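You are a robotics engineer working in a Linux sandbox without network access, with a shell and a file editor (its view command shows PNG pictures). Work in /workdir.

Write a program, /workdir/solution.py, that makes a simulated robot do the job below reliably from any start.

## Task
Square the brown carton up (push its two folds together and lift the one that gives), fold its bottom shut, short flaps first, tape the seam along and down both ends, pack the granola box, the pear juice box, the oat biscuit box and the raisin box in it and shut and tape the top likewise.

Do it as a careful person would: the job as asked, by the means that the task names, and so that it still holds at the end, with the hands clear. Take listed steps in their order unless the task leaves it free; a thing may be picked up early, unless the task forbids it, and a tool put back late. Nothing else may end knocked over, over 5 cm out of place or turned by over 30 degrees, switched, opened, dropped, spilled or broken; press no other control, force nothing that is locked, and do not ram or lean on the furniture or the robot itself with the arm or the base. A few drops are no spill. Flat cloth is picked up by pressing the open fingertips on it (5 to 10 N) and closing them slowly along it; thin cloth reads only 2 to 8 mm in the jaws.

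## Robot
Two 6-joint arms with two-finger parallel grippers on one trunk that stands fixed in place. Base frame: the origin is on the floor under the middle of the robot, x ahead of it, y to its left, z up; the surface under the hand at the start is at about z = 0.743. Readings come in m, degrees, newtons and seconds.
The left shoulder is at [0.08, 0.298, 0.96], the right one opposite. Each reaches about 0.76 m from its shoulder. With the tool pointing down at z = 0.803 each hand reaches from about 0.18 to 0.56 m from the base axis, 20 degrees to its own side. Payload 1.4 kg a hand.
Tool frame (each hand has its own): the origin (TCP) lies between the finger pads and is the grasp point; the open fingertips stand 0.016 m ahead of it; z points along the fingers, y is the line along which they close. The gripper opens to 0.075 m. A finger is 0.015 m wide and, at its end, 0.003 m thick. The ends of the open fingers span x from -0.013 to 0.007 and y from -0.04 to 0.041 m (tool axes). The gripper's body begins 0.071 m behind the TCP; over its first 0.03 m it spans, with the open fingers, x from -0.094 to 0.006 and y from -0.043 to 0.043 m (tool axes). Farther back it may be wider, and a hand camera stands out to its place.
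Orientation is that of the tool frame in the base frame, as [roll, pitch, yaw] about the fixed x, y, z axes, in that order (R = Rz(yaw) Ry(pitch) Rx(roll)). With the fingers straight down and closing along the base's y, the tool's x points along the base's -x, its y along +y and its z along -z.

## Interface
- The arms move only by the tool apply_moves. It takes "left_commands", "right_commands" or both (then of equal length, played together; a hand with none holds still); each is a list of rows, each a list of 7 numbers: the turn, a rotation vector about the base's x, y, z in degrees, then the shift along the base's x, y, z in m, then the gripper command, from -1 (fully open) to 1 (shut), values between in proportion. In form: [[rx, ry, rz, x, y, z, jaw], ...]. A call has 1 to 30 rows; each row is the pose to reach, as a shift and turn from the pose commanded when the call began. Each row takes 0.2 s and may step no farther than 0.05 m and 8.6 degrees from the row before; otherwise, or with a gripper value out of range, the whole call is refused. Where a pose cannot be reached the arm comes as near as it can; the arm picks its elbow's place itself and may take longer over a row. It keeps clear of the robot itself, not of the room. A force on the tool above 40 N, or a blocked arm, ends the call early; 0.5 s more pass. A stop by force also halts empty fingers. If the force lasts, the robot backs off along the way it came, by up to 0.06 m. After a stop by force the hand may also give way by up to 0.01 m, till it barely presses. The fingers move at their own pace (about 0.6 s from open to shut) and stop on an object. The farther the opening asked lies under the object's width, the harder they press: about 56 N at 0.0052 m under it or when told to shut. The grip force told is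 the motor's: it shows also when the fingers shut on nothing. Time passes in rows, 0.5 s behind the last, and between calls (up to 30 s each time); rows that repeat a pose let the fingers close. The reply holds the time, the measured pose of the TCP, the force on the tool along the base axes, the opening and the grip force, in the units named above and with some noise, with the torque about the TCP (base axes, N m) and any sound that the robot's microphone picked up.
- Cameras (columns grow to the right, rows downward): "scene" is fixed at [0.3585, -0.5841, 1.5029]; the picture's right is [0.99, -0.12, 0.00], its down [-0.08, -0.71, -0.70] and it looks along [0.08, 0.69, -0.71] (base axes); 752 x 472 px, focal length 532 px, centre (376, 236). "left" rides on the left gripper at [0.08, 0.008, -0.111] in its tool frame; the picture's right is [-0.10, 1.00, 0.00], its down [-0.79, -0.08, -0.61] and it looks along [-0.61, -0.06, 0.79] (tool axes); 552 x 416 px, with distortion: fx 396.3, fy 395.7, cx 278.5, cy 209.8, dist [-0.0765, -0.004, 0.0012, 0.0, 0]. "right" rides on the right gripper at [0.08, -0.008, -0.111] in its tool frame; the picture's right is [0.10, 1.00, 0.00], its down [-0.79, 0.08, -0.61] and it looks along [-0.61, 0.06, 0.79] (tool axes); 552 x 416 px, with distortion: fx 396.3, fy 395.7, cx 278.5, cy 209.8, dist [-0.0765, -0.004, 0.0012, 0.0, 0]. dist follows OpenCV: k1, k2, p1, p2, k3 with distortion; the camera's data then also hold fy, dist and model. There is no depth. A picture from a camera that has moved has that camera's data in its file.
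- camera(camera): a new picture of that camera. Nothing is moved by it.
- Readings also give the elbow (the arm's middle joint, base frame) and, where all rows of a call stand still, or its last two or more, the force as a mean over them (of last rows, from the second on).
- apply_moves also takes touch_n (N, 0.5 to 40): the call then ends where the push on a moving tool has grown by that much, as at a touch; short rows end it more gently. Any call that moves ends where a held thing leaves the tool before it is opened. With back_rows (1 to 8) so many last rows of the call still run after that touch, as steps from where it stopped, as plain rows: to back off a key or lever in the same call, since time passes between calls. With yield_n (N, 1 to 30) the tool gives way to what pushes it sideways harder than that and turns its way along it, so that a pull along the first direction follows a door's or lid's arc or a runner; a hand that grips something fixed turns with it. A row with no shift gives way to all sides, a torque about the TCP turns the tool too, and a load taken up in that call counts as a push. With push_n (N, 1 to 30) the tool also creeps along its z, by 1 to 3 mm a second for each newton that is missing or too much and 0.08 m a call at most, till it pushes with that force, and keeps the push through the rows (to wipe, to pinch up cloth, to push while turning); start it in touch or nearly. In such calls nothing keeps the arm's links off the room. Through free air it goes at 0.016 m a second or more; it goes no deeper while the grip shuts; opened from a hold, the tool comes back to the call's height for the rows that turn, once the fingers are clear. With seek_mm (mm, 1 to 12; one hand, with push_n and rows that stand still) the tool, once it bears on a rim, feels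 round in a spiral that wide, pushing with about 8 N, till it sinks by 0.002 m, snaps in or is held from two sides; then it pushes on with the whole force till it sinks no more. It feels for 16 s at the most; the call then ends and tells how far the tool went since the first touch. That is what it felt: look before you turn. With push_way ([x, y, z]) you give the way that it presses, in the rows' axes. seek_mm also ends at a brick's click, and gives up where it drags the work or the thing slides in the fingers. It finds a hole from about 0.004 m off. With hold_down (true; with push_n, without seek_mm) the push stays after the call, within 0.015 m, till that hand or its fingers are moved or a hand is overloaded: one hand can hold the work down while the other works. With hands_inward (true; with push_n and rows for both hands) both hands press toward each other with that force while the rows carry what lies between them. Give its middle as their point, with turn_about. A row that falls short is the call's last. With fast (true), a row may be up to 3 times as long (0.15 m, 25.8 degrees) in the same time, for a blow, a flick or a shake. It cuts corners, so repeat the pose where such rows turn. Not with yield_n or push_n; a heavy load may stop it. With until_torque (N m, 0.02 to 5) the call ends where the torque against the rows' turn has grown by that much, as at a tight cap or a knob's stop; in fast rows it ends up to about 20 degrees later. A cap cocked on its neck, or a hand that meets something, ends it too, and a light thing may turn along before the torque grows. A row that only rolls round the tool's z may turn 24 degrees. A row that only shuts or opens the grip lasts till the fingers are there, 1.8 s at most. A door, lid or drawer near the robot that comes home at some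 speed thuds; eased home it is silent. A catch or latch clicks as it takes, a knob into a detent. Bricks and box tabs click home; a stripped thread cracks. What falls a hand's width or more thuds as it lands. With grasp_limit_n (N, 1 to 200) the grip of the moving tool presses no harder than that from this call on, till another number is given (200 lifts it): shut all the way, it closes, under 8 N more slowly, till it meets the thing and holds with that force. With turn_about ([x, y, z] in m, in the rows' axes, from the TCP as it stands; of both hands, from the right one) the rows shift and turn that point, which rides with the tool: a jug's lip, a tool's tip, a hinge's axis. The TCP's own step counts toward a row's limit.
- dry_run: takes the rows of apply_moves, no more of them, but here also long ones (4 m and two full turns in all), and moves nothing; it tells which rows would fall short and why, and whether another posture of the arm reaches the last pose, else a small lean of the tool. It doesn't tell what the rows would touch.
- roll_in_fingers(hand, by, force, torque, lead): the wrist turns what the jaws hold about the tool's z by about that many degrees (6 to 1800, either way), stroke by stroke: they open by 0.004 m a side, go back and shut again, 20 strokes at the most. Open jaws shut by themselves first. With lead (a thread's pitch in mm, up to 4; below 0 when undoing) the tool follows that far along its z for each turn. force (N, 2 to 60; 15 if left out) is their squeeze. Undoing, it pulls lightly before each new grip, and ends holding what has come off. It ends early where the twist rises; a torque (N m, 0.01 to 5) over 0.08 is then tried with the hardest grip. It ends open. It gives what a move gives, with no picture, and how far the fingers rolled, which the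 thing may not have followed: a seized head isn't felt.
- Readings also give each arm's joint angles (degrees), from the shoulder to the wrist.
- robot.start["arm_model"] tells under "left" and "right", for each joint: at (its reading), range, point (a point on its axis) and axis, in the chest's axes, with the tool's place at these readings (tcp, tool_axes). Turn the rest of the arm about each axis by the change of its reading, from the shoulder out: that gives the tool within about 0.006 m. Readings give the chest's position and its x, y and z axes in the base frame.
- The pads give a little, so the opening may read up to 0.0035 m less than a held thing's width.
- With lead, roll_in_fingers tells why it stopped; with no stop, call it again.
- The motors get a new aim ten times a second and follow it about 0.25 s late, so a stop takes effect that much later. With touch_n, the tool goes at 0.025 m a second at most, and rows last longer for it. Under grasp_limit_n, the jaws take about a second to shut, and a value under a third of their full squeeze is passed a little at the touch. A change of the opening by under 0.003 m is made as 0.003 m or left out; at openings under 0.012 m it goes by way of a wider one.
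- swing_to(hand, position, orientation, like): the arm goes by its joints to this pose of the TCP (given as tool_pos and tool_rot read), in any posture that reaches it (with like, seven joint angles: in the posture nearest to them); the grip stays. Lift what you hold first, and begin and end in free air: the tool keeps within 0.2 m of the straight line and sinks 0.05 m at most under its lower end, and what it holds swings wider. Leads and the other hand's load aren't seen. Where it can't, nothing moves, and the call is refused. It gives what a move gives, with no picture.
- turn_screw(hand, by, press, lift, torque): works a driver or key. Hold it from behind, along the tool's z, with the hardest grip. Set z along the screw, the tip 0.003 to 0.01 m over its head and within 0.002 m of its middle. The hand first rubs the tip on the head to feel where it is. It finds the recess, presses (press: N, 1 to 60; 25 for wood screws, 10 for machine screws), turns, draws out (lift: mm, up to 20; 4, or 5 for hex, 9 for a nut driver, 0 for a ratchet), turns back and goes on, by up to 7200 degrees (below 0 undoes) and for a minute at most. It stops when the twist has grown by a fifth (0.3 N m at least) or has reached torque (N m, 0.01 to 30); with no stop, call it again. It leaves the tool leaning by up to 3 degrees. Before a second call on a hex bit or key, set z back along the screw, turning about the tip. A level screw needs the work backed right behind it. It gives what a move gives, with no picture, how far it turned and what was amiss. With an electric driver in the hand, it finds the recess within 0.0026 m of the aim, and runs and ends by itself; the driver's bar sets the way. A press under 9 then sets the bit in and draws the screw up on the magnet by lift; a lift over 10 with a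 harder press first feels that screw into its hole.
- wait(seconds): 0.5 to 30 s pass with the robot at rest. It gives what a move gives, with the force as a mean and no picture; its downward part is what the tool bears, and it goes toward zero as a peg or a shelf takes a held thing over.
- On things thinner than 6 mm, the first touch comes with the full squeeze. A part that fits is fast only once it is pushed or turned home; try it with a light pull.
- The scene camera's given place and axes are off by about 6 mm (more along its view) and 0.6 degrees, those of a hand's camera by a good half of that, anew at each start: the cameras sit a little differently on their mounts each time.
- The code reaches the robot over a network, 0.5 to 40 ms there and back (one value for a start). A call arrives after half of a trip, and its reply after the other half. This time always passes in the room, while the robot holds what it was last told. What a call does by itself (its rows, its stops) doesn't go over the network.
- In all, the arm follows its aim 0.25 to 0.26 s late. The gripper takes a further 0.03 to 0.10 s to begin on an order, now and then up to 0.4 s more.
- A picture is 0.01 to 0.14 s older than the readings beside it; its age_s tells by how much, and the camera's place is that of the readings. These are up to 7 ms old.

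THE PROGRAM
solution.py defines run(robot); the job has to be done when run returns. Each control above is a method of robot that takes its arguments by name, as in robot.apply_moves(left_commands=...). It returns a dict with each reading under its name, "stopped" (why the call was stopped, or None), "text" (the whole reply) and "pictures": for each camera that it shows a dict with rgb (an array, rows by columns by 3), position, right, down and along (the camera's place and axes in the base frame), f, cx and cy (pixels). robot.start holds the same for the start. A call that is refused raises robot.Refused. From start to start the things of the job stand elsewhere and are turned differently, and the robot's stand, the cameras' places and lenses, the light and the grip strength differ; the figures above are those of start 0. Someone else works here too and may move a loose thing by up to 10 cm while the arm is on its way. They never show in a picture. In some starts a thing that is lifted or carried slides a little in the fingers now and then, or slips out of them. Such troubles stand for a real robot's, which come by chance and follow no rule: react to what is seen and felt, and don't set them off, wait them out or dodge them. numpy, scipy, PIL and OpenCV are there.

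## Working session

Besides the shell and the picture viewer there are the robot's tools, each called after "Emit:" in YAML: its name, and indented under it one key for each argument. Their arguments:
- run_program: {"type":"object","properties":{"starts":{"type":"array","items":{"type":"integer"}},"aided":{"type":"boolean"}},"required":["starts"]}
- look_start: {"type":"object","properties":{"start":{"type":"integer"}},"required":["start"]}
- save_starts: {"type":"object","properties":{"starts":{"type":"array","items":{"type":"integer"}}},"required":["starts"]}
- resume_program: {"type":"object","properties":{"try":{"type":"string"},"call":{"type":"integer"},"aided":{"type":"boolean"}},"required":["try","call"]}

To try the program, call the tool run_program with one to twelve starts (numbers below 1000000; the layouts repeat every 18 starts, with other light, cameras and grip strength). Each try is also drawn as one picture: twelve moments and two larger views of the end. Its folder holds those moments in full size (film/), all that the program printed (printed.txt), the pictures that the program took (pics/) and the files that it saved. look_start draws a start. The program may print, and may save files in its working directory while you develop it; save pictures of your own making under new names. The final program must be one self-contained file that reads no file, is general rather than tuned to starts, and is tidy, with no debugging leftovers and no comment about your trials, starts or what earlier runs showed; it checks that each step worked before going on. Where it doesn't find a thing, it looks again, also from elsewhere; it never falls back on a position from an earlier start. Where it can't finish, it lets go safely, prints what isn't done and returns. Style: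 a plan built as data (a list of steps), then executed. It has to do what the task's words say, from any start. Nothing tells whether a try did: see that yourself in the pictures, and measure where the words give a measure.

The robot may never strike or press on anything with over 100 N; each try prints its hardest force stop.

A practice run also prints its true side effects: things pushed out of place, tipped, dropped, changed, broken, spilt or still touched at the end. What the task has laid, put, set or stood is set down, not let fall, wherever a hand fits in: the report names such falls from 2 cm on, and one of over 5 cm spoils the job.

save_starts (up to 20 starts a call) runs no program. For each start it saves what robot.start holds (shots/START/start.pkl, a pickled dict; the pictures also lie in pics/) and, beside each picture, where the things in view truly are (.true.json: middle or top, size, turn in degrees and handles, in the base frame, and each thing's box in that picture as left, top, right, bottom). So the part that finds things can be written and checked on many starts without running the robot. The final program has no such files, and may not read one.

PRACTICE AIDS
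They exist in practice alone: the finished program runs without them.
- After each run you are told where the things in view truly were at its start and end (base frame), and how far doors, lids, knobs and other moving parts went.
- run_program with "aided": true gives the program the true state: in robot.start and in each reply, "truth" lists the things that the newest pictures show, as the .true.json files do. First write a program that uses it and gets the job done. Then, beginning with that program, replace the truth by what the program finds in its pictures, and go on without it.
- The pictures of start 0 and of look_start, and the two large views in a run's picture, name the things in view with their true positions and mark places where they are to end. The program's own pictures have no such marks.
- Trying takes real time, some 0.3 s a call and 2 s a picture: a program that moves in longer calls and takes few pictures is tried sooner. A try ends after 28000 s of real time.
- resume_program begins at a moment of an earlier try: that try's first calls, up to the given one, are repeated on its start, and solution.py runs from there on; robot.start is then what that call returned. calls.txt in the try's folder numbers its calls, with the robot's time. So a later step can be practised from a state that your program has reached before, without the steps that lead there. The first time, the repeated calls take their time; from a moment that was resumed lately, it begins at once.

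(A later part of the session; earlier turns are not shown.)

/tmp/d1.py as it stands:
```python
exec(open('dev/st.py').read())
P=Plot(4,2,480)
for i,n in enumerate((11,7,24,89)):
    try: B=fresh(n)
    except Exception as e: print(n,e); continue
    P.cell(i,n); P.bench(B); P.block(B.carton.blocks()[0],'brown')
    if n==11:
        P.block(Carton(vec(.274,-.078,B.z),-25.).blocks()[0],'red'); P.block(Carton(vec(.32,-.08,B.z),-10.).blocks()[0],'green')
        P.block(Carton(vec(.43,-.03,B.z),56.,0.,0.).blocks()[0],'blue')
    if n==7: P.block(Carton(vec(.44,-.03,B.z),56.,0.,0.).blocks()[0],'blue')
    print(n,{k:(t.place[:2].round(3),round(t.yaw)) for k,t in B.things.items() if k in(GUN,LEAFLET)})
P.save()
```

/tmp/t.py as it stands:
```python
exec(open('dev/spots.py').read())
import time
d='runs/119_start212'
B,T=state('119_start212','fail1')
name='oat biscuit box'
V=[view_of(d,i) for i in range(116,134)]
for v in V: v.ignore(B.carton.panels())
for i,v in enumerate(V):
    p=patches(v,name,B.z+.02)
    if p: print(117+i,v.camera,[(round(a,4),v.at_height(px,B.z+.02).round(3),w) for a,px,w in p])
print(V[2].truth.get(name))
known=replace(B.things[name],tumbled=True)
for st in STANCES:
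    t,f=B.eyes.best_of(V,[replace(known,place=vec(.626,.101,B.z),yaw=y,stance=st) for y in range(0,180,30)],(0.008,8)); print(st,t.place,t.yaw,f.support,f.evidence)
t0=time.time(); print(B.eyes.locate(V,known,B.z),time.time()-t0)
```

```bash
cd /workdir; cat dev/harness.py dev/p.py dev/d0.py dev/d1.py; cat dev/t.py
```

```text
# ---- experiment harness
import os as _os, pickle as _pk, io as _io, contextlib as _cl, traceback as _tb, time as _time, zlib as _zl
np.set_printoptions(precision=3, suppress=True, linewidth=170)
def freeze(x):
    if isinstance(x,dict): return {k:freeze(v) for k,v in x.items() if k not in ('api','pictures') and not callable(v)}
    if isinstance(x,(list,tuple)): return type(x)(freeze(v) for v in x)
    if type(x).__name__ in ('Bench','Robot','Arm','Aim','Eyes','Thing','Carton','Block','View','Fit','Grasp'): return {'__c':type(x).__name__,**freeze({k:v for k,v in vars(x).items() if k not in ('tones','free')})}
    return x
def thaw(x):
    if isinstance(x,(list,tuple)): return type(x)(thaw(v) for v in x)
    if not isinstance(x,dict): return x
    d={k:thaw(v) for k,v in x.items() if k!='__c'}
    if '__c' not in x: return d
    o=object.__new__(globals()[x['__c']]); vars(o).update(d); return o
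class Spy:
    """logs calls, keeps truth"""
    def __init__(s,api):
        s.api=api; s.Refused=api.Refused; s.start=api.start; s.T={}; s.fresh={}; s.now={}; s.log=[]; s.bot=None; s.verbose=False; s.pics=[]; s.looks=[]; s.fake=type(api).__name__=='Fake'
        if 'left_tool_pos' not in s.start: s.start=api.wait(seconds=0.5)
        s.note(s.start); s.t=s.start['time_s']
    def note(s,r):
        s.fresh={x['name']:x for x in r.get('truth') or []}; s.T.update(s.fresh)
    def camera(s,**k):
        r=s.api.camera(**k); s.note(r); s.now.update(s.fresh); s.pics.append([k['camera'],s.t,dict(s.fresh)]); return r
    def __getattr__(s,n):
        def f(**k):
            try: r=getattr(s.api,n)(**k)
            except s.Refused as e: print('   !! %.1f'%s.t,n,'REFUSED',k.get('hand'),str(e)[:200]); raise
            s.t=r.get('time_s',s.t); s.now={}
            ex=[l for l in r['text'].split('\n') if not l.startswith(('left_','right_','chest','time_s','left joints','right joints','stops so far'))]
            if ex and 'heard: rip' not in ex[0]: print('   !! %.1f'%s.t,n,ex)
            if n=='apply_moves' and s.verbose and not s.fake:
                for h in SIDE:
                    if h+'_commands' in k:
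                        a=s.bot.arms[h]; s.bot.reply=r; p=s.bot.place(h)
                        print('  t=%.1f'%s.t,h[0],p,'err',((p-a.aim.p)*1000).round(),'F',np.round(r[h+'_wrist_force']),'op',r[h+'_opening'])
            return r
        return f
def mark(B,name):
    a=B.robot.api; a.log.append((name,a.t,_pk.dumps((freeze(B),a.T)))); print('== mark',name,a.t,'cpu %.0f'%(_time.process_time()-_T0))
def truth_of(T,c):
    """true centre (xy), yaw, skew near the believed carton c"""
    g=lambda n:T.get('brown carton'+n); P=lambda n:vec(*g(n)['centre']); o={}
    for a,b in (('',' back wall'),(' left wall',' right wall')):
        if g(a) and g(b): o['p']=(P(a)+P(b))/2
    for n in (' left wall',' right wall'):
        if g(n) and 'now' in g(n): o['wall']=g(n)['now']
    if g(' back wall') and 'wall' not in o: o['wall']=180-g(' back wall')['now']
    for n in (' front top flap',' back top flap',' front bottom flap',' back bottom flap'):
        if g(n) and 'axis' in g(n): o['yaw']=c.yaw+wrap(heading(vec(*g(n)['axis']))-90-c.yaw,180)
    if 'p' not in o and 'yaw' in o:
        for n in (' left wall',' right wall'):
            if g(n): d=direction(o['yaw']+90); o['p']=P(n)-d*np.sign((P(n)-c.centre)@d)*0.12
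    return o
def flaps_of(T): return ' '.join('%s=%g'%(''.join(w[0] for w in n.split()[2:4]),round(t['now'])) for n,t in sorted(T.items()) if 'now' in t and abs(t['now'])>1.5 and 'flap' in n)
def report(B,fit=None):
    a=B.robot.api; c=B.carton; o=truth_of(a.now,c)
    print('   %s#%d t=%.0f'%('see' if fit else 'peek',len(a.pics),a.t),*((c.place[:2],'yaw %.0f skew %.0f'%(c.yaw,c.skew),' '.join('%s%.0f'%(k[0],v) for k,v in c.flaps.items()),'sup %.2f/%d'%(fit.support,fit.evidence)) if fit else ()),
          '| err',((c.centre-o['p'])*1000).round() if 'p' in o else '?','%.0f'%(c.yaw-o['yaw']) if 'yaw' in o else '?','wall',o.get('wall'),flaps_of(a.now))
def peek(B,*cams):
    if B.robot.api.fake: return
    for c in cams or ('scene',): B.view(c)
    report(B)
_view=Bench.view
def _v(B,camera):
    v=_view(B,camera); a=B.robot.api; a.pics[-1].append(dict(op=B.robot.opening(camera) if camera in SIDE else 0,balls=v.balls,white=B.eyes.white[camera].copy(),error=v.error_from(B.eyes.faults[camera]),faults=B.eyes.faults[camera],read=v.read,carton=freeze(B.carton),things=freeze(B.things))); return v
Bench.view=_v
_glance=Bench.glance
def _g(B,*a,**k):
    api=B.robot.api
    if api.fake: return [],Fit(0,np.zeros((3,6)),1,100)
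    api.looks.append((len(api.pics),freeze((B.carton,a,k)))); fit=None
    try: views,fit=_glance(B,*a,**k)
    finally: report(B,fit)
    return views,fit
Bench.glance=_g
def errs_of(B,only=None):
    T=B.robot.api.T; o=[]
    for n,t in B.things.items():
        if only and n!=only: continue
        x=T.get({GUN:'red tape gun'}.get(n,n))
        if x: o.append('%s %.0f,%.0f,%.0f'%(n[:4],*(t.place-vec(*x['centre']))[:2]*1000,wrap(t.yaw-x['yaw'],180 if 'box' in n else 360)))
    return ' | '.join(o)+''.join(' | z %.0f'%((B.z-x['foot_top_z'][0])*1000) for n,x in T.items() if 'pear' in n)
def run(api):
    global _T0; _T0=_time.process_time()
    spy=Spy(api); B=Bench(spy); f=_io.StringIO(); done=None
    if 'STATE' in globals():
        done,blob=STATE; S,T=_pk.loads(_zl.decompress(blob)); spy.T={**T,**spy.T}; old=thaw(S)
        for h in SIDE: vars(B.robot.arms[h]).update(vars(old.robot.arms[h]))
        vars(old).setdefault('last_seen',old.carton); del old.robot; vars(old).pop('stations',0); vars(B).update(vars(old))
    spy.bot=B.robot; globals()['_B']=B; B.robot.table=B.table
    if spy.fake: api.prepare(B)
    with _cl.redirect_stdout(f):
        try: main(B,done)
        except Exception: print(''.join([l[:170]+'\n' for l in _tb.format_exc().splitlines() if l.strip(' ~^')][-7:]))
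        mark(B,'end')
    if spy.fake: print(f.getvalue()[-int(_os.environ.get('V',1500)):] if 'V' in _os.environ or 'Error' in f.getvalue() or 'Failed' in f.getvalue() else 'kinematics ok, cpu %.0f'%(_time.process_time()-_T0)); return
    open('out.txt','w').write(f.getvalue()); _pk.dump(spy.log,open('log.pkl','wb')); _pk.dump((spy.pics,spy.looks),open('pics.pkl','wb'))
NAMES='survey square gun stand shorts longs tape flip pack1 pack2 pack3 pack4 shorts2 longs2 tape2 home clear'.split()
def main(B,done):
    if globals().get('RECOVER'): works(B,'recover',recover)
    for n,step in list(zip(NAMES,PLAN))[NAMES.index(done)+1 if done in NAMES else 0:]:
        if not carry_out(B,*step): print('GAVE UP (Failed) at',n); break
        mark(B,n)
        if n=='survey': print(errs_of(B),*[a.offsets.round(1) for a in B.robot.arms.values()]); report(B)
        if n==globals().get('UNTIL'): break

def roller_report(r,m,miss):
    B=r.bench; a=B.robot.api
    if a.fake: return
    if m[2]%90==0: B.view('left'); B.view('scene')
    R=B.carton.R; o=truth_of(a.now,B.carton); mm=lambda v:(v@R*1000).round().astype(int); g=a.now.get('red tape gun'); p,Rr=forward('right',B.robot.posture('right'))
    print('   roll',m,'miss',mm(miss),'felt',mm(r.felt),'trim',mm(r.trim),'moved',mm(o['p']-B.carton.centre) if 'p' in o else '','%.0f'%(o.get('yaw',np.nan)-B.carton.yaw),
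          'gun',mm(vec(*g['centre'])-p-Rr@TAPING.in_tool(vec(0,0,.029))) if g else '',' '.join(x for x in flaps_of(a.now).split() if x[-3:]!='=90'),B.robot.heard[getattr(r,'n',0):].replace('heard:','')); r.n=len(B.robot.heard)
def felt(r,h):
    a=r.arms[h]; q=inverse(h,*r.reading(h))[0]; lag=inverse(h,a.command.p,a.command.R)[0]-q
    J=np.array([lean_for(h,q,e,a.aim.point) for e in np.eye(3)]).T
    return np.linalg.lstsq(J/friction(q)[:,None],lag/friction(q),rcond=None)[0]
def tips(B,*x):
    c=B.carton; o=truth_of(B.robot.api.now,c); p0=o.get('p',c.centre); r=B.robot
    if not r.api.fake: print('      ',np.round(x,1),' | '.join('%s at %s miss %s F %s'%(h[0],(((r.place(h)-p0)@c.R-UP*HEIGHT/2)*1000).round(),((r.place(h)-r.aim(h).p)@c.R*1000).round(),(felt(r,h)@c.R).round(1)) for h in SIDE))

def folds_report(what):
    B=_B; r=B.robot; c=B.carton
    if r.api.fake: return
    B.view('scene'); B.view('left'); T=r.api.now; R=Rz(c.yaw); f=T.get('brown carton'); o=truth_of(T,c)
    print('    ',what,'#%d'%len(r.api.pics),' | '.join('%s %s F %s'%(h[0],((r.place(h)-c.place)@R*1000).round(),(felt(r,h)@R).round()) for h in SIDE),'span %.0f'%(1000*norm(r.place('left')-r.place('right'))),
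          'true',((o['p']-c.place)@R*1000).round() if 'p' in o else '?','%.0f'%(o.get('yaw',np.nan)-c.yaw),o.get('wall'))
def packed_report(B):
    T=B.robot.api.now
    print('     packed:',*['%s %s yaw %.0f tilt %s |'%(n[:4],((vec(*T[n]['centre'])-B.carton.centre)@B.carton.R*1000).round(),wrap(T[n]['yaw']-B.carton.yaw-90,180),T[n].get('tilt')) for n in B.packed if n in T])

def traced(name,say,after=False):
    f=globals()[name]
    def g(*a,**k):
        if not after: print('  >',name,say(*a))
        r=f(*a,**k)
        if after: print('  >',name,say(r,*a))
        return r
    globals()[name]=g
_at=lambda t:'(%.2f %.2f %.0f)'%(*t.place[:2],t.yaw)
_gr=lambda g:'off %.3f dip %.0f'%(g.p[0],np.degrees(np.arcsin(-g.R[2,2])))
traced('choose_station',lambda r,B,u,f,s,*_:'%s -> %s spare %.3f %s'%(_at(B.carton),_at(r[0]),f(B.imagined(),r[0]),s or ''),True)
traced('plan_shift',lambda r,B,g:'%s -> %s'%(_at(B.carton),_at(r[1][-1])),True)
traced('drag',lambda B,b,h,a,*r:'%s %s -> %s %s z %s nx %.2f'%(b.name,_at(B.things[b.name]),_at(b),h,a.R[:,2].round(2),a.R[2,0]))
traced('pick_up',lambda B,h,n,g:'%s %s %s'%(n,_at(B.things[n]),_gr(g)))
traced('pinch_flap',lambda B,h,b,p:'%s at %s z %s x %s'%(h,((p.p-B.carton.centre)@B.carton.R*1000).round(),(p.R[:,2]@B.carton.R).round(2),(p.R[:,0]@B.carton.R).round(2)))
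traced('put_down',lambda B,h,g,t:_at(t))
_recover=recover
def recover(B):
    a=B.robot.api; k=sum(n.startswith('fail') for n,*_ in a.log)+1
    mark(B,'fail%d'%k); _recover(B); mark(B,'rec%d'%k)

_spot=Bench.spot
def _s(B,name,views):
    r=_spot(B,name,views); print('   spot',r,errs_of(B,name)); return r
Bench.spot=_s
_reaches=Roller.reaches
def _r(r,m):
    aim,f=r.at(*m),r.felt; ok=_reaches(r,m); B=r.bench
    if not B.robot.api.fake:
        mm=lambda v:(v@B.carton.R*1000).round().astype(int)
        print('   roll',m,ok,'miss',mm(B.robot.place('right')-aim.p-f),'felt',mm(r.felt),'trim',mm(r.trim),'FL',np.round(B.robot.reply['left_wrist_force']),B.robot.heard[getattr(r,'n',0):].replace('heard:','')); r.n=len(B.robot.heard)
    return ok
Roller.reaches=_r
_sight=Roller.sight
def _si(r):
    p=r.point; _sight(r); print('      sight',((r.bench.robot.aim('right').R@(r.point-p))@r.bench.carton.R*1000).round())
Roller.sight=_si
traced('tape_contrast',lambda r,*a:' '.join('%d'%round(100*x) for x in r),True)
_pack=pack_a_box
def _p(B):
    _pack(B)
    if not B.robot.api.fake: packed_report(B)
PLAN=[(w,_p if f is _pack else f) for w,f in PLAN]
_share=share_inside
def share_inside(B,name):
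    if B.robot.api.fake:
        try: _share(B,name)
        except AttributeError: return 1
    r=_share(B,name); print('   inside #%d %s %.3f'%(len(B.robot.api.pics),name,r)); return r
_travel=Robot.travel
GAPS=[]
def _tr(r,obstacles,opening=None,pace=1.0,**goals):
    _travel(r,obstacles,opening,pace,**goals)
    if r.api.fake: return
    for h in goals:
        p,R=r.reading(h); c=r.arms[h].command; d=p-c.p; a=norm(to_rotvec(R@c.R.T)); GAPS.append((norm(d),a,r.arms[h].weight))
        if norm(d)>.025 or a>7: print('   gap %.1f'%r.api.t,h,(d*1000).round(),'%.1f deg'%a,'load',r.arms[h].weight)
Robot.travel=_tr

J='pear juice box'
def patch(B):
    r=B.robot
    for h,a in r.arms.items():
        a.start_from(*r.reading(h)); r.stay(h); a.opening=FULL_OPENING
    for n in BOXES:
        if n!=J: B.packed[n]=in_slot(B.things.pop(n),SLOTS[len(B.packed)])
    B.carton=B.last_seen=Carton(vec(0.405,-0.03,B.z),-40,0.0,0.0,True)
    B.things[J]=Thing(J,vec(.277,.152,B.z),145.)

def main(B,done):
    patch(B); B.look(); rnd=np.random.default_rng(1)
    for k in range(6):
        P=[d for d in drags_for(B,B.things[J]) if d[2].force[2]>=0 and norm(d[0].place-B.things[J].place)<.13]
        d=P[0 if k==0 else rnd.integers(len(P))]
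        works(B,'push',lambda B: drag(B,*d)); t=B.robot.api.T.get(J)
        if t: print('PUSHED',t['centre'],t['yaw'],t['tilt'],'goal',d[0].place[:2],d[0].yaw)
    print(carry_out(B,*PLAN[8]))
import os; os.environ['OMP_NUM_THREADS']=os.environ['OPENBLAS_NUM_THREADS']='1'
exec(open('dev/st.py').read())
import time,multiprocessing as mp
def one(a):
    n,S.THR=a; R=[]
    for kind,x in pickle.load(open('/tmp/cases0/%d.pkl'%n,'rb')):
        x=thaw(pickle.loads(x))
        if kind=='route' and len(x[-1])>2:
            B,hand,goal,obs,other,w=x; a=B.robot.arms[hand]; B.robot.table=B.table; t=time.time(); w=B.robot.route(hand,goal,obs,other); t=time.time()-t
            cnt=np.ceil(np.max(np.abs(np.diff(w,axis=0))/(5,6,7,7,7,8),axis=1)/.75).astype(int)
            q=np.vstack([np.linspace(u,v,k,endpoint=False) for u,v,k in zip(w,w[1:],cnt)]+[w[-1]]); p,Rr=forward(hand,q); p=p+Rr@a.weight_at
            e=B.table.inset(p); h=p[:,2]-B.z
            R.append((hand=='left',len(q),(e<0).sum(),(e<0.02+0.2*h).sum(),e.min()-min(e[0],e[-1])<-.02,h.max(),t))
    return R
with mp.Pool(2) as p:
  for thr in (-9,.08,.12,.16):
    R=np.array(sum(p.map(one,[(n,thr) for n in VAR]),[]))
    for left in (1,0): X=R[R[:,0]==left]; print(thr,'left' if left else 'right',len(X),'rows beyond risky outward',X[:,1:5].sum(0),'h %.3f t %.2f'%(X[:,5].mean(),X[:,6].mean()))
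```

```bash
cd /workdir && sed -n '/^class Aim/,$p' src/b_arm.py
```

```text
class Aim:
    """Where a point of the tool is to be, how the tool is turned and what force it exerts there."""
    p: np.ndarray
    R: np.ndarray
    force: np.ndarray = field(default_factory=ZERO.copy)
    point: np.ndarray = field(default_factory=TIP.copy)

    @property
    def tcp(self):
        return self.p - self.R @ self.point

    def __getitem__(self, index):
        return replace(self, p=self.p[index] if self.p.ndim > 1 else self.p,
                       R=self.R[index] if self.R.ndim > 2 else self.R)

    def shifted(self, by, force=ZERO):
        return replace(self, p=self.p + by, force=force)

    def toward(self, goal, share):
        start = self.tcp + self.R @ goal.point
        return Aim(start + (goal.p - start) * share, from_rotvec(to_rotvec(goal.R @ self.R.T) * share) @ self.R,
                   self.force + (goal.force - self.force) * share, goal.point)

    def rows_to(self, goal, step, turn):
        shift, angle = norm(goal.p - self.tcp - self.R @ goal.point), norm(to_rotvec(goal.R @ self.R.T))
        return max(1, math.ceil(max(shift / step, angle / turn, norm(goal.force - self.force) / 4) - 1e-6))


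class Arm:
    """What is known of one arm: its aim, its last command and what it carries."""

    def __init__(self, hand):
        self.hand = hand
        self.opening = FULL_OPENING
        self.offsets = np.zeros(6)                 # of the joints, from their readings
        self.adrift = False                        # whether the robot may hold another command than the one known here
        self.aim = self.q = self.command = self.drag = self.trim = None
        self.weight = self.weight_at = self.load_balls = None
        self.carry()

    def start_from(self, p, R):
        self.q = really(self.hand, inverse(self.hand, p, R)[0], self.offsets)
        self.aim, self.drag, self.trim = self.aim_at(self.q), np.zeros(6), np.zeros(6)

    def carry(self, weight=0.0, weight_at=ZERO, balls=()):
        self.weight, self.weight_at, self.load_balls = weight, weight_at, np.reshape(balls, (-1, 5))

    def balls(self, q, opening=None):
        """Centres, radii and leeways of the balls that cover the hand, its load and, last, the arm's links."""
        tool = np.vstack([hand_balls(self.opening if opening is None else opening), self.load_balls])
        shoulder, elbow, wrist, knuckle, R = joint_places(self.hand, q)
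        motor = knuckle - 0.068 * (R @ Rz(-q[..., 5]))[..., 0]
        links = [motor, knuckle, *(wrist + (elbow - wrist) * k for k in (0, 0.25, 0.5, 0.75, 1)),
                 *(elbow + (shoulder - elbow) * k for k in (0.3, 0.6))]
        on_tool = knuckle[..., None, :] + (tool[:, :3] + WRIST_TO_TCP) @ np.swapaxes(R, -1, -2)
        return (np.concatenate([on_tool, np.stack(links, axis=-2)], axis=-2),
                np.r_[tool[:, 3], 0.04, 0.04, 0.045, 0.04, 0.04, 0.052, 0.07, 0.045, 0.045], np.r_[tool[:, 4], np.zeros(9)])

    def joints(self, aim):
        """Joint angles for an aim, and how many degrees they stay inside their range."""
        q, stretch = inverse(self.hand, aim.tcp, aim.R)
        read = q - misreading(self.hand, q, self.offsets)
        return q, np.minimum(np.minimum(read - Q_MIN, Q_MAX - read).min(axis=-1), 600 * stretch)

    def aim_at(self, q):
        return Aim(*forward(self.hand, q), point=ZERO)

    def solve(self, aim):
        """Joint angles for an aim; at the end of the arm's reach the tool may lean a little."""
        def miss(angles):
            got = self.aim_at(angles)
            return np.r_[(got.p + got.R @ aim.point - aim.p) / 0.004, to_rotvec(got.R @ aim.R.T) / 15]

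        q, slack = self.joints(aim)
        if slack < 2:
            error = misreading(self.hand, q, self.offsets) * (1, 1, 0, 1, 1, 1)
            low, high = Q_MIN + error + vec(2, 2, 12, 2, 2, 2), Q_MAX + error - 2
            q = optimize.least_squares(miss, np.clip(q, low + 0.01, high - 0.01), bounds=(low, high), max_nfev=20).x
            if norm(miss(q)) > 1:
                raise Failed(f'the {self.hand} hand cannot reach {aim.p.round(3)}')
        return q

    def commands(self, path, joints):
        """Poses to command so that the soft, sticky joints follow a path of aims."""
        result = []
        read = joints - misreading(self.hand, np.array(joints), self.offsets)
        for aim, q, motors, ahead in zip(path, joints, read, joints[1:] + joints[-1:]):
            self.drag = np.clip(self.drag + 6 * (q - self.q), -friction(q), friction(q))
            self.aim, self.q = aim, q
            lean = lean_for(self.hand, q, aim.force, aim.point) + lean_for(self.hand, q, self.weight * UP, self.weight_at)
            lead = (ahead - q) * (0, 0, 0, 0.6, 0.6, 0.6)
            target = np.clip(motors + self.drag + self.trim + lean + lead, Q_MIN + 1, Q_MAX - 1)
            result.append(Aim(*forward(self.hand, target), point=ZERO))
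        return result


class Robot:
    """Moves both arms along lines, with forces, and round obstacles."""

    def __init__(self, api):
        self.api = api
        self.reply = api.start
        self.heard = self.told = ''
        self.daring = 0.0                          # how much of the usual room to spare is done without
        self.berth = 0.0                           # how much more room the trunk is given once it has been in the way
        self.table = None                          # the block over which loads are kept where there is a choice
        self.random = np.random.default_rng(0)
        self.arms = {hand: Arm(hand) for hand in SIDE}
        for hand, arm in self.arms.items():
            arm.command = Aim(*self.reading(hand), point=ZERO)
            arm.start_from(*self.reading(hand))

    def reading(self, hand):
        R = Rotation.from_euler('xyz', self.reply[hand + '_tool_rot'], degrees=True).as_matrix()
        return vec(*self.reply[hand + '_tool_pos']), R

    def posture(self, hand):
        """The joint angles that an arm has got to."""
        return really(hand, inverse(hand, *self.reading(hand))[0], self.arms[hand].offsets)

    def place(self, hand):
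        """Where the aimed point of a tool has got to."""
        p, R = forward(hand, self.posture(hand))
        return p + R @ self.aim(hand).point

    def aim(self, hand):
        return self.arms[hand].aim

    def opening(self, hand):
        return self.reply[hand + '_opening']

    def picture(self, camera):
        return self.api.camera(camera=camera)['pictures'][camera]

    def play(self, paths, rest=1, **options):
        """Follow one aim a row with each hand in paths."""
        count = max(map(len, paths.values())) + rest
        paths = {hand: path + path[-1:] * (count - len(path)) for hand, path in paths.items()}
        joints = {hand: [self.arms[hand].solve(aim) for aim in path] for hand, path in paths.items()}
        ahead = {hand: self.arms[hand].commands(paths[hand], joints[hand]) for hand in paths}
        self.stay(*[hand for hand in paths if self.arms[hand].adrift])
        for _ in range(count + 2):
            marks, rows = {hand: [self.arms[hand].command] + ahead[hand] for hand in paths}, {hand: [] for hand in paths}
            for i in range(max(map(len, ahead.values()))):
                parts = max(m[i].rows_to(m[i + 1], 0.048, 8.4) for m in marks.values())
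                for hand, m in marks.items():
                    rows[hand] += [m[i].toward(m[i + 1], (k + 1) / parts) for k in range(parts)]
            played = self.send({hand: rows[hand][:30] for hand in paths}, options)
            ahead = {hand: rows[hand][played:] for hand in paths}
            if not any(ahead.values()):
                return
        self.halt('they do not get on')

    def send(self, rows, options):
        """One call to the robot; gives how many rows were played.

        It does no harm where a call ends because a row falls a little short or a flap slips from between the jaws.
        """
        call = {}
        for hand, poses in rows.items():
            origin, jaw = self.arms[hand].command, 1 - 2 * self.arms[hand].opening / FULL_OPENING
            call[hand + '_commands'] = [np.r_[to_rotvec(pose.R @ origin.R.T), pose.p - origin.p, jaw].tolist() for pose in poses]
        self.reply = self.api.apply_moves(**call, **options)
        self.told, stopped = self.reply['text'], self.reply['stopped']
        self.heard += ''.join(line for line in self.told.splitlines() if 'heard' in line)
        slipped = re.search(r'row (\d+) \((\w+) hand\): the held thing left', stopped or '')
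        short = re.search(r'out of reach.*?row (\d+).*?short by ([\d.]+) m', self.told)
        played = int((slipped or short)[1]) if slipped or short else max(map(len, rows.values()))
        for hand in rows:
            self.arms[hand].command = Aim(*self.reading(hand), point=ZERO) if stopped else rows[hand][played - 1]
        if stopped and (not slipped or self.arms[slipped[2]].weight) or short and float(short[2]) > 0.035:
            self.halt(stopped or 'a pose is out of reach')
        self.stay(*[hand for hand in SIDE if slipped or f'{hand} hand out of reach' in self.told])
        return played

    def halt(self, why):
        self.berth += 0.006 * ("robot's body" in self.told)
        for hand, arm in self.arms.items():
            arm.start_from(*self.reading(hand))
            self.stay(hand)
        raise Failed(f'the arms have stopped: {why}')

    def stay(self, *hands):
        """Make the measured pose the commanded one; the robot refuses that while an arm is hemmed in."""
        for hand in hands:
            arm, pose = self.arms[hand], Aim(*self.reading(hand), point=ZERO)
            try:
                self.reply = self.api.swing_to(hand=hand, position=self.reply[hand + '_tool_pos'],
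                                               orientation=self.reply[hand + '_tool_rot'])
                arm.command, arm.adrift = pose, False
            except self.api.Refused:
                arm.adrift = True

    def astray(self, hand):
        """Whether a hand in free air is farther from its command than the soft joints allow."""
        arm, (p, R) = self.arms[hand], self.reading(hand)
        return norm(p - arm.command.p) > 0.03 + 0.006 * arm.weight or norm(to_rotvec(R @ arm.command.R.T)) > 8 + arm.weight

    def move(self, step=0.035, turn=7.0, rest=1, touch=None, **routes):
        """Go on straight lines through one aim or a list of aims per hand; the hands keep in step."""
        routes = {hand: [self.aim(hand)] + (r if isinstance(r, list) else [r]) for hand, r in routes.items()}
        legs = max(map(len, routes.values()))
        routes = {hand: r + r[-1:] * (legs - len(r)) for hand, r in routes.items()}
        paths = {hand: [] for hand in routes}
        for i in range(legs - 1):
            count = max(r[i].rows_to(r[i + 1], step, turn) for r in routes.values())
            for hand, r in routes.items():
                paths[hand] += [r[i].toward(r[i + 1], (k + 1) / count) for k in range(count)]
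        self.play(paths, rest, **{'touch_n': touch} if touch else {})

    def follow(self, stages, **pace):
        """Move through a list of stages, each with one aim per hand."""
        self.move(**pace, **{hand: [stage[hand] for stage in stages] for hand in stages[0]})

    def grip(self, limit=200, **openings):
        for hand, opening in openings.items():
            self.arms[hand].opening = opening
        self.play({hand: [self.aim(hand)] for hand in openings}, rest=3, grasp_limit_n=limit)

    def wait(self, seconds):
        self.reply = self.api.wait(seconds=seconds)

    def stiffen(self, *hands, gain=0.6):
        """From now on, make up for part of what the joints miss of their aim."""
        for hand in hands:
            arm, most = self.arms[hand], vec(2, 2, 2, 6, 6, 3)
            miss = arm.q - self.posture(hand)
            arm.trim = np.clip(arm.trim + gain * miss * (miss * arm.drag > 0), -most, most)
            arm.drag = np.clip(arm.drag + 4 * miss, -friction(arm.q), friction(arm.q))

    def relax(self, *hands):
        for hand in hands:
            self.arms[hand].trim = np.zeros(6)

    def settle(self, *hands):
        """Bring tools that hang in free air right to their aims."""
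        self.stiffen(*hands, gain=0.9)
        self.play({hand: [self.aim(hand)] for hand in hands})

    def apart(self, left, right):
        """The least distance between the arms, for joint angles of both."""
        (a, a_radii, _), (b, b_radii, _) = self.arms['left'].balls(left), self.arms['right'].balls(right)
        return np.min(norm(a[..., None, :] - b[..., None, :, :]) - b_radii - a_radii[:, None], axis=(-1, -2))

    def room(self, hand, q, obstacles, other=None, opening=None, touching=False):
        """An arm's least distance from the obstacles, the robot's body and the other arm at angles `other`."""
        centres, radii, leeway = self.arms[hand].balls(q, opening)
        foot = Block(ARM_BASE[hand] - 0.03 * UP, np.eye(3), vec(0.13, 0.13, 0.16))
        misread = 0.65 * np.maximum(truing(self.arms[hand].offsets) * EX, 0)
        body = [Block(part.centre + misread, part.R, part.size + 2 * self.berth) for part in (TRUNK, MAST)]
        gaps = [block.distance(centres) - radii + leeway * (touching and block.touchable) for block in [*body, *obstacles]]
        gap = np.minimum(np.min(gaps, axis=(0, -1)), (foot.distance(centres) - radii)[..., :-6].min(axis=-1))
        return gap if other is None else np.minimum(gap, self.apart(**{hand: q, OTHER[hand]: other}) - 0.01)

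    def comfort(self, hand, stages, opening=None):
        """How much room and reach candidates have to spare; a stage is (aims, obstacles[, the other arm's angles])."""
        solved = [self.arms[hand].joints(stage[0]) for stage in stages]
        spare = np.atleast_1d(0.002 * np.min(np.broadcast_arrays(*[slack for _, slack in solved]), axis=0))
        for (q, _), (_, *around) in zip(solved, stages):
            fit = spare > -self.daring
            q = np.broadcast_to(q, (len(spare), 6))[fit]
            spare[fit] = np.minimum(spare[fit], self.room(hand, q, *around, opening=opening, touching=True))
        return spare + self.daring

    def route(self, hand, goal, obstacles, other, clearance=0.025):
        """Joint angles that lead to the goal with room to spare, by way of up to two corners."""
        start = self.arms[hand].q
        at_start, at_goal = self.room(hand, np.array([start, goal]), obstacles, other) - 0.003

        def clear(a, b):
            q = np.linspace(a, b, int(norm((b - a) * SWEEP) / 0.015) + 2)
            needed = np.minimum(at_start + 0.1 * norm((q - start) * SWEEP), at_goal + 0.1 * norm((q - goal) * SWEEP))
            return np.all(self.room(hand, q, obstacles, other) >= np.minimum(needed, clearance))

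        if clear(start, goal):
            return [start, goal]
        scatter = self.random.normal(0, (0.6, 0.6, 0.7, 1, 1, 1), (1200, 6)) * np.linspace(8, 70, 1200)[:, None]
        corners = np.clip(start + (goal - start) * self.random.uniform(size=(1200, 1)) + scatter,
                          Q_MIN + (50, 30, 18, 4, 4, 4), Q_MAX - (80, 20, 14, 4, 4, 4))
        corners = corners[self.room(hand, corners, obstacles, other) > clearance]
        if self.arms[hand].weight:
            corners = corners[np.argsort(self.table.inset(forward(hand, corners)[0]) < 0.12, kind='stable')]
        from_start, from_goal = [], [goal]
        for q in corners:
            if clear(start, q):
                from_start.append(q)
                for corner in from_goal[:8]:
                    if clear(q, corner):
                        return [start, q, corner, goal]
            elif clear(q, goal):
                from_goal.append(q)
                for corner in from_start[:8]:
                    if clear(corner, q):
                        return [start, corner, q, goal]
        if clearance < np.clip(min(at_start, at_goal), 0, 0.01):
            raise Failed(f'the {hand} arm finds no free way')
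        return self.route(hand, goal, obstacles, other, clearance - 0.01)

    def travel(self, obstacles, opening=None, pace=1.0, **goals):
        """Go to aims through free air: both hands at once where they stay apart, else one after the other."""
        ends, ways = {hand: arm.q for hand, arm in self.arms.items()}, {}
        solved = {hand: self.arms[hand].solve(goal) for hand, goal in goals.items()}
        for hand in sorted(goals, key=lambda hand: self.apart(**{**ends, hand: solved[hand]}) < 0.02):
            arm = self.arms[hand]
            final = arm.opening if opening is None else opening
            arm.opening, ends[hand] = max(arm.opening, final), solved[hand]
            corners = self.route(hand, ends[hand], obstacles, ends[OTHER[hand]])
            arm.opening = final
            counts = np.ceil(np.max(np.abs(np.diff(corners, axis=0)) / (5, 6, 7, 7, 7, 8), axis=1) / pace).astype(int)
            ways[hand] = np.vstack([np.linspace(a, b, n, endpoint=False) for a, b, n in zip(corners, corners[1:], counts)]
                                   + [ends[hand]])
        self.relax(*goals)
        rows = np.arange(max(map(len, ways.values())))
        at_once = len(ways) < 2 or self.apart(**{h: q[np.minimum(rows, len(q) - 1)] for h, q in ways.items()}).min() > 0.04
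        paths = {hand: [self.arms[hand].aim_at(q) for q in way[1:-1]] + [goals[hand]] for hand, way in ways.items()}
        for group in [paths] if at_once else [{hand: path} for hand, path in paths.items()]:
            self.play(group)
        for hand in filter(self.astray, goals):
            self.stay(hand)
            self.play({hand: [goals[hand]]})
```

```bash
cd /workdir && cat dev/fake.py dev/st.py dev/all.py dev/stands.py; grep -n -E "^(TRUNK|MAST|ARM_BASE|Q_MIN|Q_MAX|TIP)" src/*.py; sed -n '/^def hand_balls/,/^$/p;/^def slant/,/^$/p' src/*.py; ls runs/173_start283
```

```text
class Fake:
    Refused=KeyError; offsets=[[0]*6]*2
    def __init__(s,n,L=None):
        s.n=n; s.L=L; s.d=pickle.load(open(f'shots/{n if n<108 else n%18}/start.pkl','rb')); s.d['text']='time_s\nheard: rip'
        if L: s.d=dict(pickle.loads(L[2])[0]['robot']['reply'],pictures=s.d['pictures'],text='time_s\nheard: rip')
        s.start=dict(s.d)
    def prepare(s,B):
        s.B=B
        def survey():
            th,tab,_=pickle.load(open('dev/maps.pkl','rb'))[s.n]; B.table=B.robot.table=S.Block(**tab); B.things={k:S.Thing(k,*v) for k,v in th.items()}
            f=B.things.pop(S.FLAT); B.z=f.place[2]; B.carton=B.last_seen=S.Carton(f.place,S.wrap(f.yaw+90)); B.gun_home=B.things.get(S.GUN)
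            for a,o in zip(B.robot.arms.values(),s.offsets): a.offsets=S.vec(*o); a.start_from(a.command.p,a.command.R)
            B.look()
        B.survey=survey; S.tape_contrast=lambda c,v,m: np.ones(len(m)); S.Roller.sight=lambda r: r.bench.robot.move(right=r.at(*S.IN_SIGHT))
        B.spot=lambda *a: True; B.view=lambda *a: None
    def apply_moves(s,**k):
        for h in S.SIDE:
            if h+'_commands' in k:
                a=s.B.robot.arms[h]; p,R=S.forward(h,a.q-S.misreading(h,a.q,a.offsets)); s.d[h+'_tool_pos']=p; s.d[h+'_tool_rot']=S.Rotation.from_matrix(R).as_euler('xyz',degrees=True); p=S.forward(h,a.q)[0]
                w=[0.0217 if n==S.GUN else t.size[1]-0.003 for n,t in s.B.things.items() if t.blocks()[0].distance(p)<0.005]
                s.d[h+'_opening']=a.opening or (s.d[h+'_opening'] if a.weight else w[0] if w else 0.0027); n=len(k[h+'_commands'])
        s.d['time_s']=round(s.d['time_s']+0.2*n+0.5,1)
        return dict(s.d)
    def camera(s,**k): return dict(s.d)
    wait=swing_to=camera
import pickle,glob,solution as S
from solution import *
exec(open('dev/fake.py').read())
def state(run,name):
    d=glob.glob('runs/%s*'%run)[0]; n=int(d.split('start')[1]); L=[x for x in pickle.load(open(d+'/log.pkl','rb')) if x[0]==name][-1]
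    f=Fake(n,L); B=Bench(f); St,T=pickle.loads(L[2]); old=thaw(St)
    for h in SIDE: vars(B.robot.arms[h]).update(vars(old.robot.arms[h]))
    vars(old.eyes).setdefault('faults',B.eyes.faults); del old.robot; vars(B).update(vars(old)); B.robot.table=B.table; f.prepare(B); return B,T
exec(open('dev/draw.py').read())
VAR=sorted([n for n in pickle.load(open('dev/maps.pkl','rb')) if n!=24],key=lambda n:(n%18,n))
def fresh(n):
    f=Fake(n); B=Bench(Spy(f)); B.robot.api.bot=B.robot; f.prepare(B); B.survey(); return B
# python3 dev/all.py [variants] : whole plan on the Fake
import sys,os,io,contextlib,re,multiprocessing as mp
os.environ['V']='100000'; os.environ['OMP_NUM_THREADS']=os.environ['OPENBLAS_NUM_THREADS']='1'
exec(open('dev/st.py').read())
if os.environ.get("OFF"): Fake.offsets=eval(os.environ["OFF"])
def one(n):
    f=io.StringIO()
    with contextlib.redirect_stdout(f): S.run(Fake(n))
    o=f.getvalue(); open('/tmp/fake%d.txt'%n,'w').write(o); L=o.split('\n')
    bad=[l[:110] for l in L if l and not l.startswith((' ','==','{'))]
    return '%3d %s shifts %d picks %d drags %d | %s'%(n,L[-3][8:],o.count('> plan_shift'),o.count('> pick_up'),o.count('> drag'),' ; '.join(dict.fromkeys(bad)))
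with mp.Pool(2) as p:
    for r in p.imap(one,list(map(int,sys.argv[1:])) or VAR): print(r,flush=True)
import sys; sys.path.insert(0,'.')
from lay import *
G={}
for n in sorted(int(x.split('/')[1]) for x in glob.glob('shots/*')):
    T=things(n); c=T.get('leaflet') or T.get('brown carton')
    for k in G.setdefault(n%18,{}):
        O=G[n%18][k][0]; ds=[np.hypot(*(np.array(O[m]['centre'])-T[m]['centre'])[:2]) for m in T if m in O and 'centre' in T[m] and 'goal' not in m and ('carton' in m or 'box' in m)]
        if np.mean(ds)<.06: G[n%18][k][1].append(n); break
    else: G[n%18][n]=(T,[n])
for l in sorted(G): print(l,' | '.join('%d x%d (%.2f %.2f %d)'%(k,len(v[1]),*(c:=v[0].get('brown carton',dict(centre=[0,0],yaw=0)))['centre'][:2],c['yaw']) for k,v in G[l].items()))
src/b_arm.py:6:ARM_BASE = {hand: vec(0.06, 0.3 * side, 0.96) for hand, side in SIDE.items()}
src/b_arm.py:9:Q_MIN, Q_MAX = vec(-148, -88, 20, -88, -88, -118), vec(173, 118, 175, 88, 88, 118)
src/b_arm.py:15:TIP = vec(-0.003, 0, 0.016)                        # between the fingertips, in the tool frame
src/b_arm.py:17:TRUNK = Block(vec(0.045, 0, 0.766), np.eye(3), vec(0.232, 0.866, 0.222))
src/b_arm.py:18:MAST = Block(vec(-0.028, 0, 1.2), np.eye(3), vec(0.065, 0.06, 0.8))
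def slant(azimuth, dip, roll=0):
    """The axes of a tool that points along an azimuth and dips below the horizon."""
    return Rz(azimuth) @ Ry(90 + dip) @ Rz(roll)

def hand_balls(opening):
    """Balls that cover the hand and its camera: x, y, z in the tool frame, radius, and leeway for touching."""
    half = opening / 2
    paired = np.array([(-0.003, half + 0.001, 0.009, 0.007, 0.03), (-0.010, half + 0.003, -0.012, 0.012, 0.014),
                       (-0.020, 0.7 * half + 0.008, -0.038, 0.020, 0.007),
                       (-0.016, 0.021, -0.082, 0.024, 0), (-0.071, 0.021, -0.086, 0.024, 0)])
    single = [(-0.044, 0, -0.125, 0.036, 0), (0.082, 0, -0.122, 0.027, 0), (0.03, 0, -0.13, 0.014, 0)]
    return np.vstack([paired, paired * (1, -1, 1, 1, 1), single])

calls.txt
film
film.png
pics
printed.txt
solution.py
```

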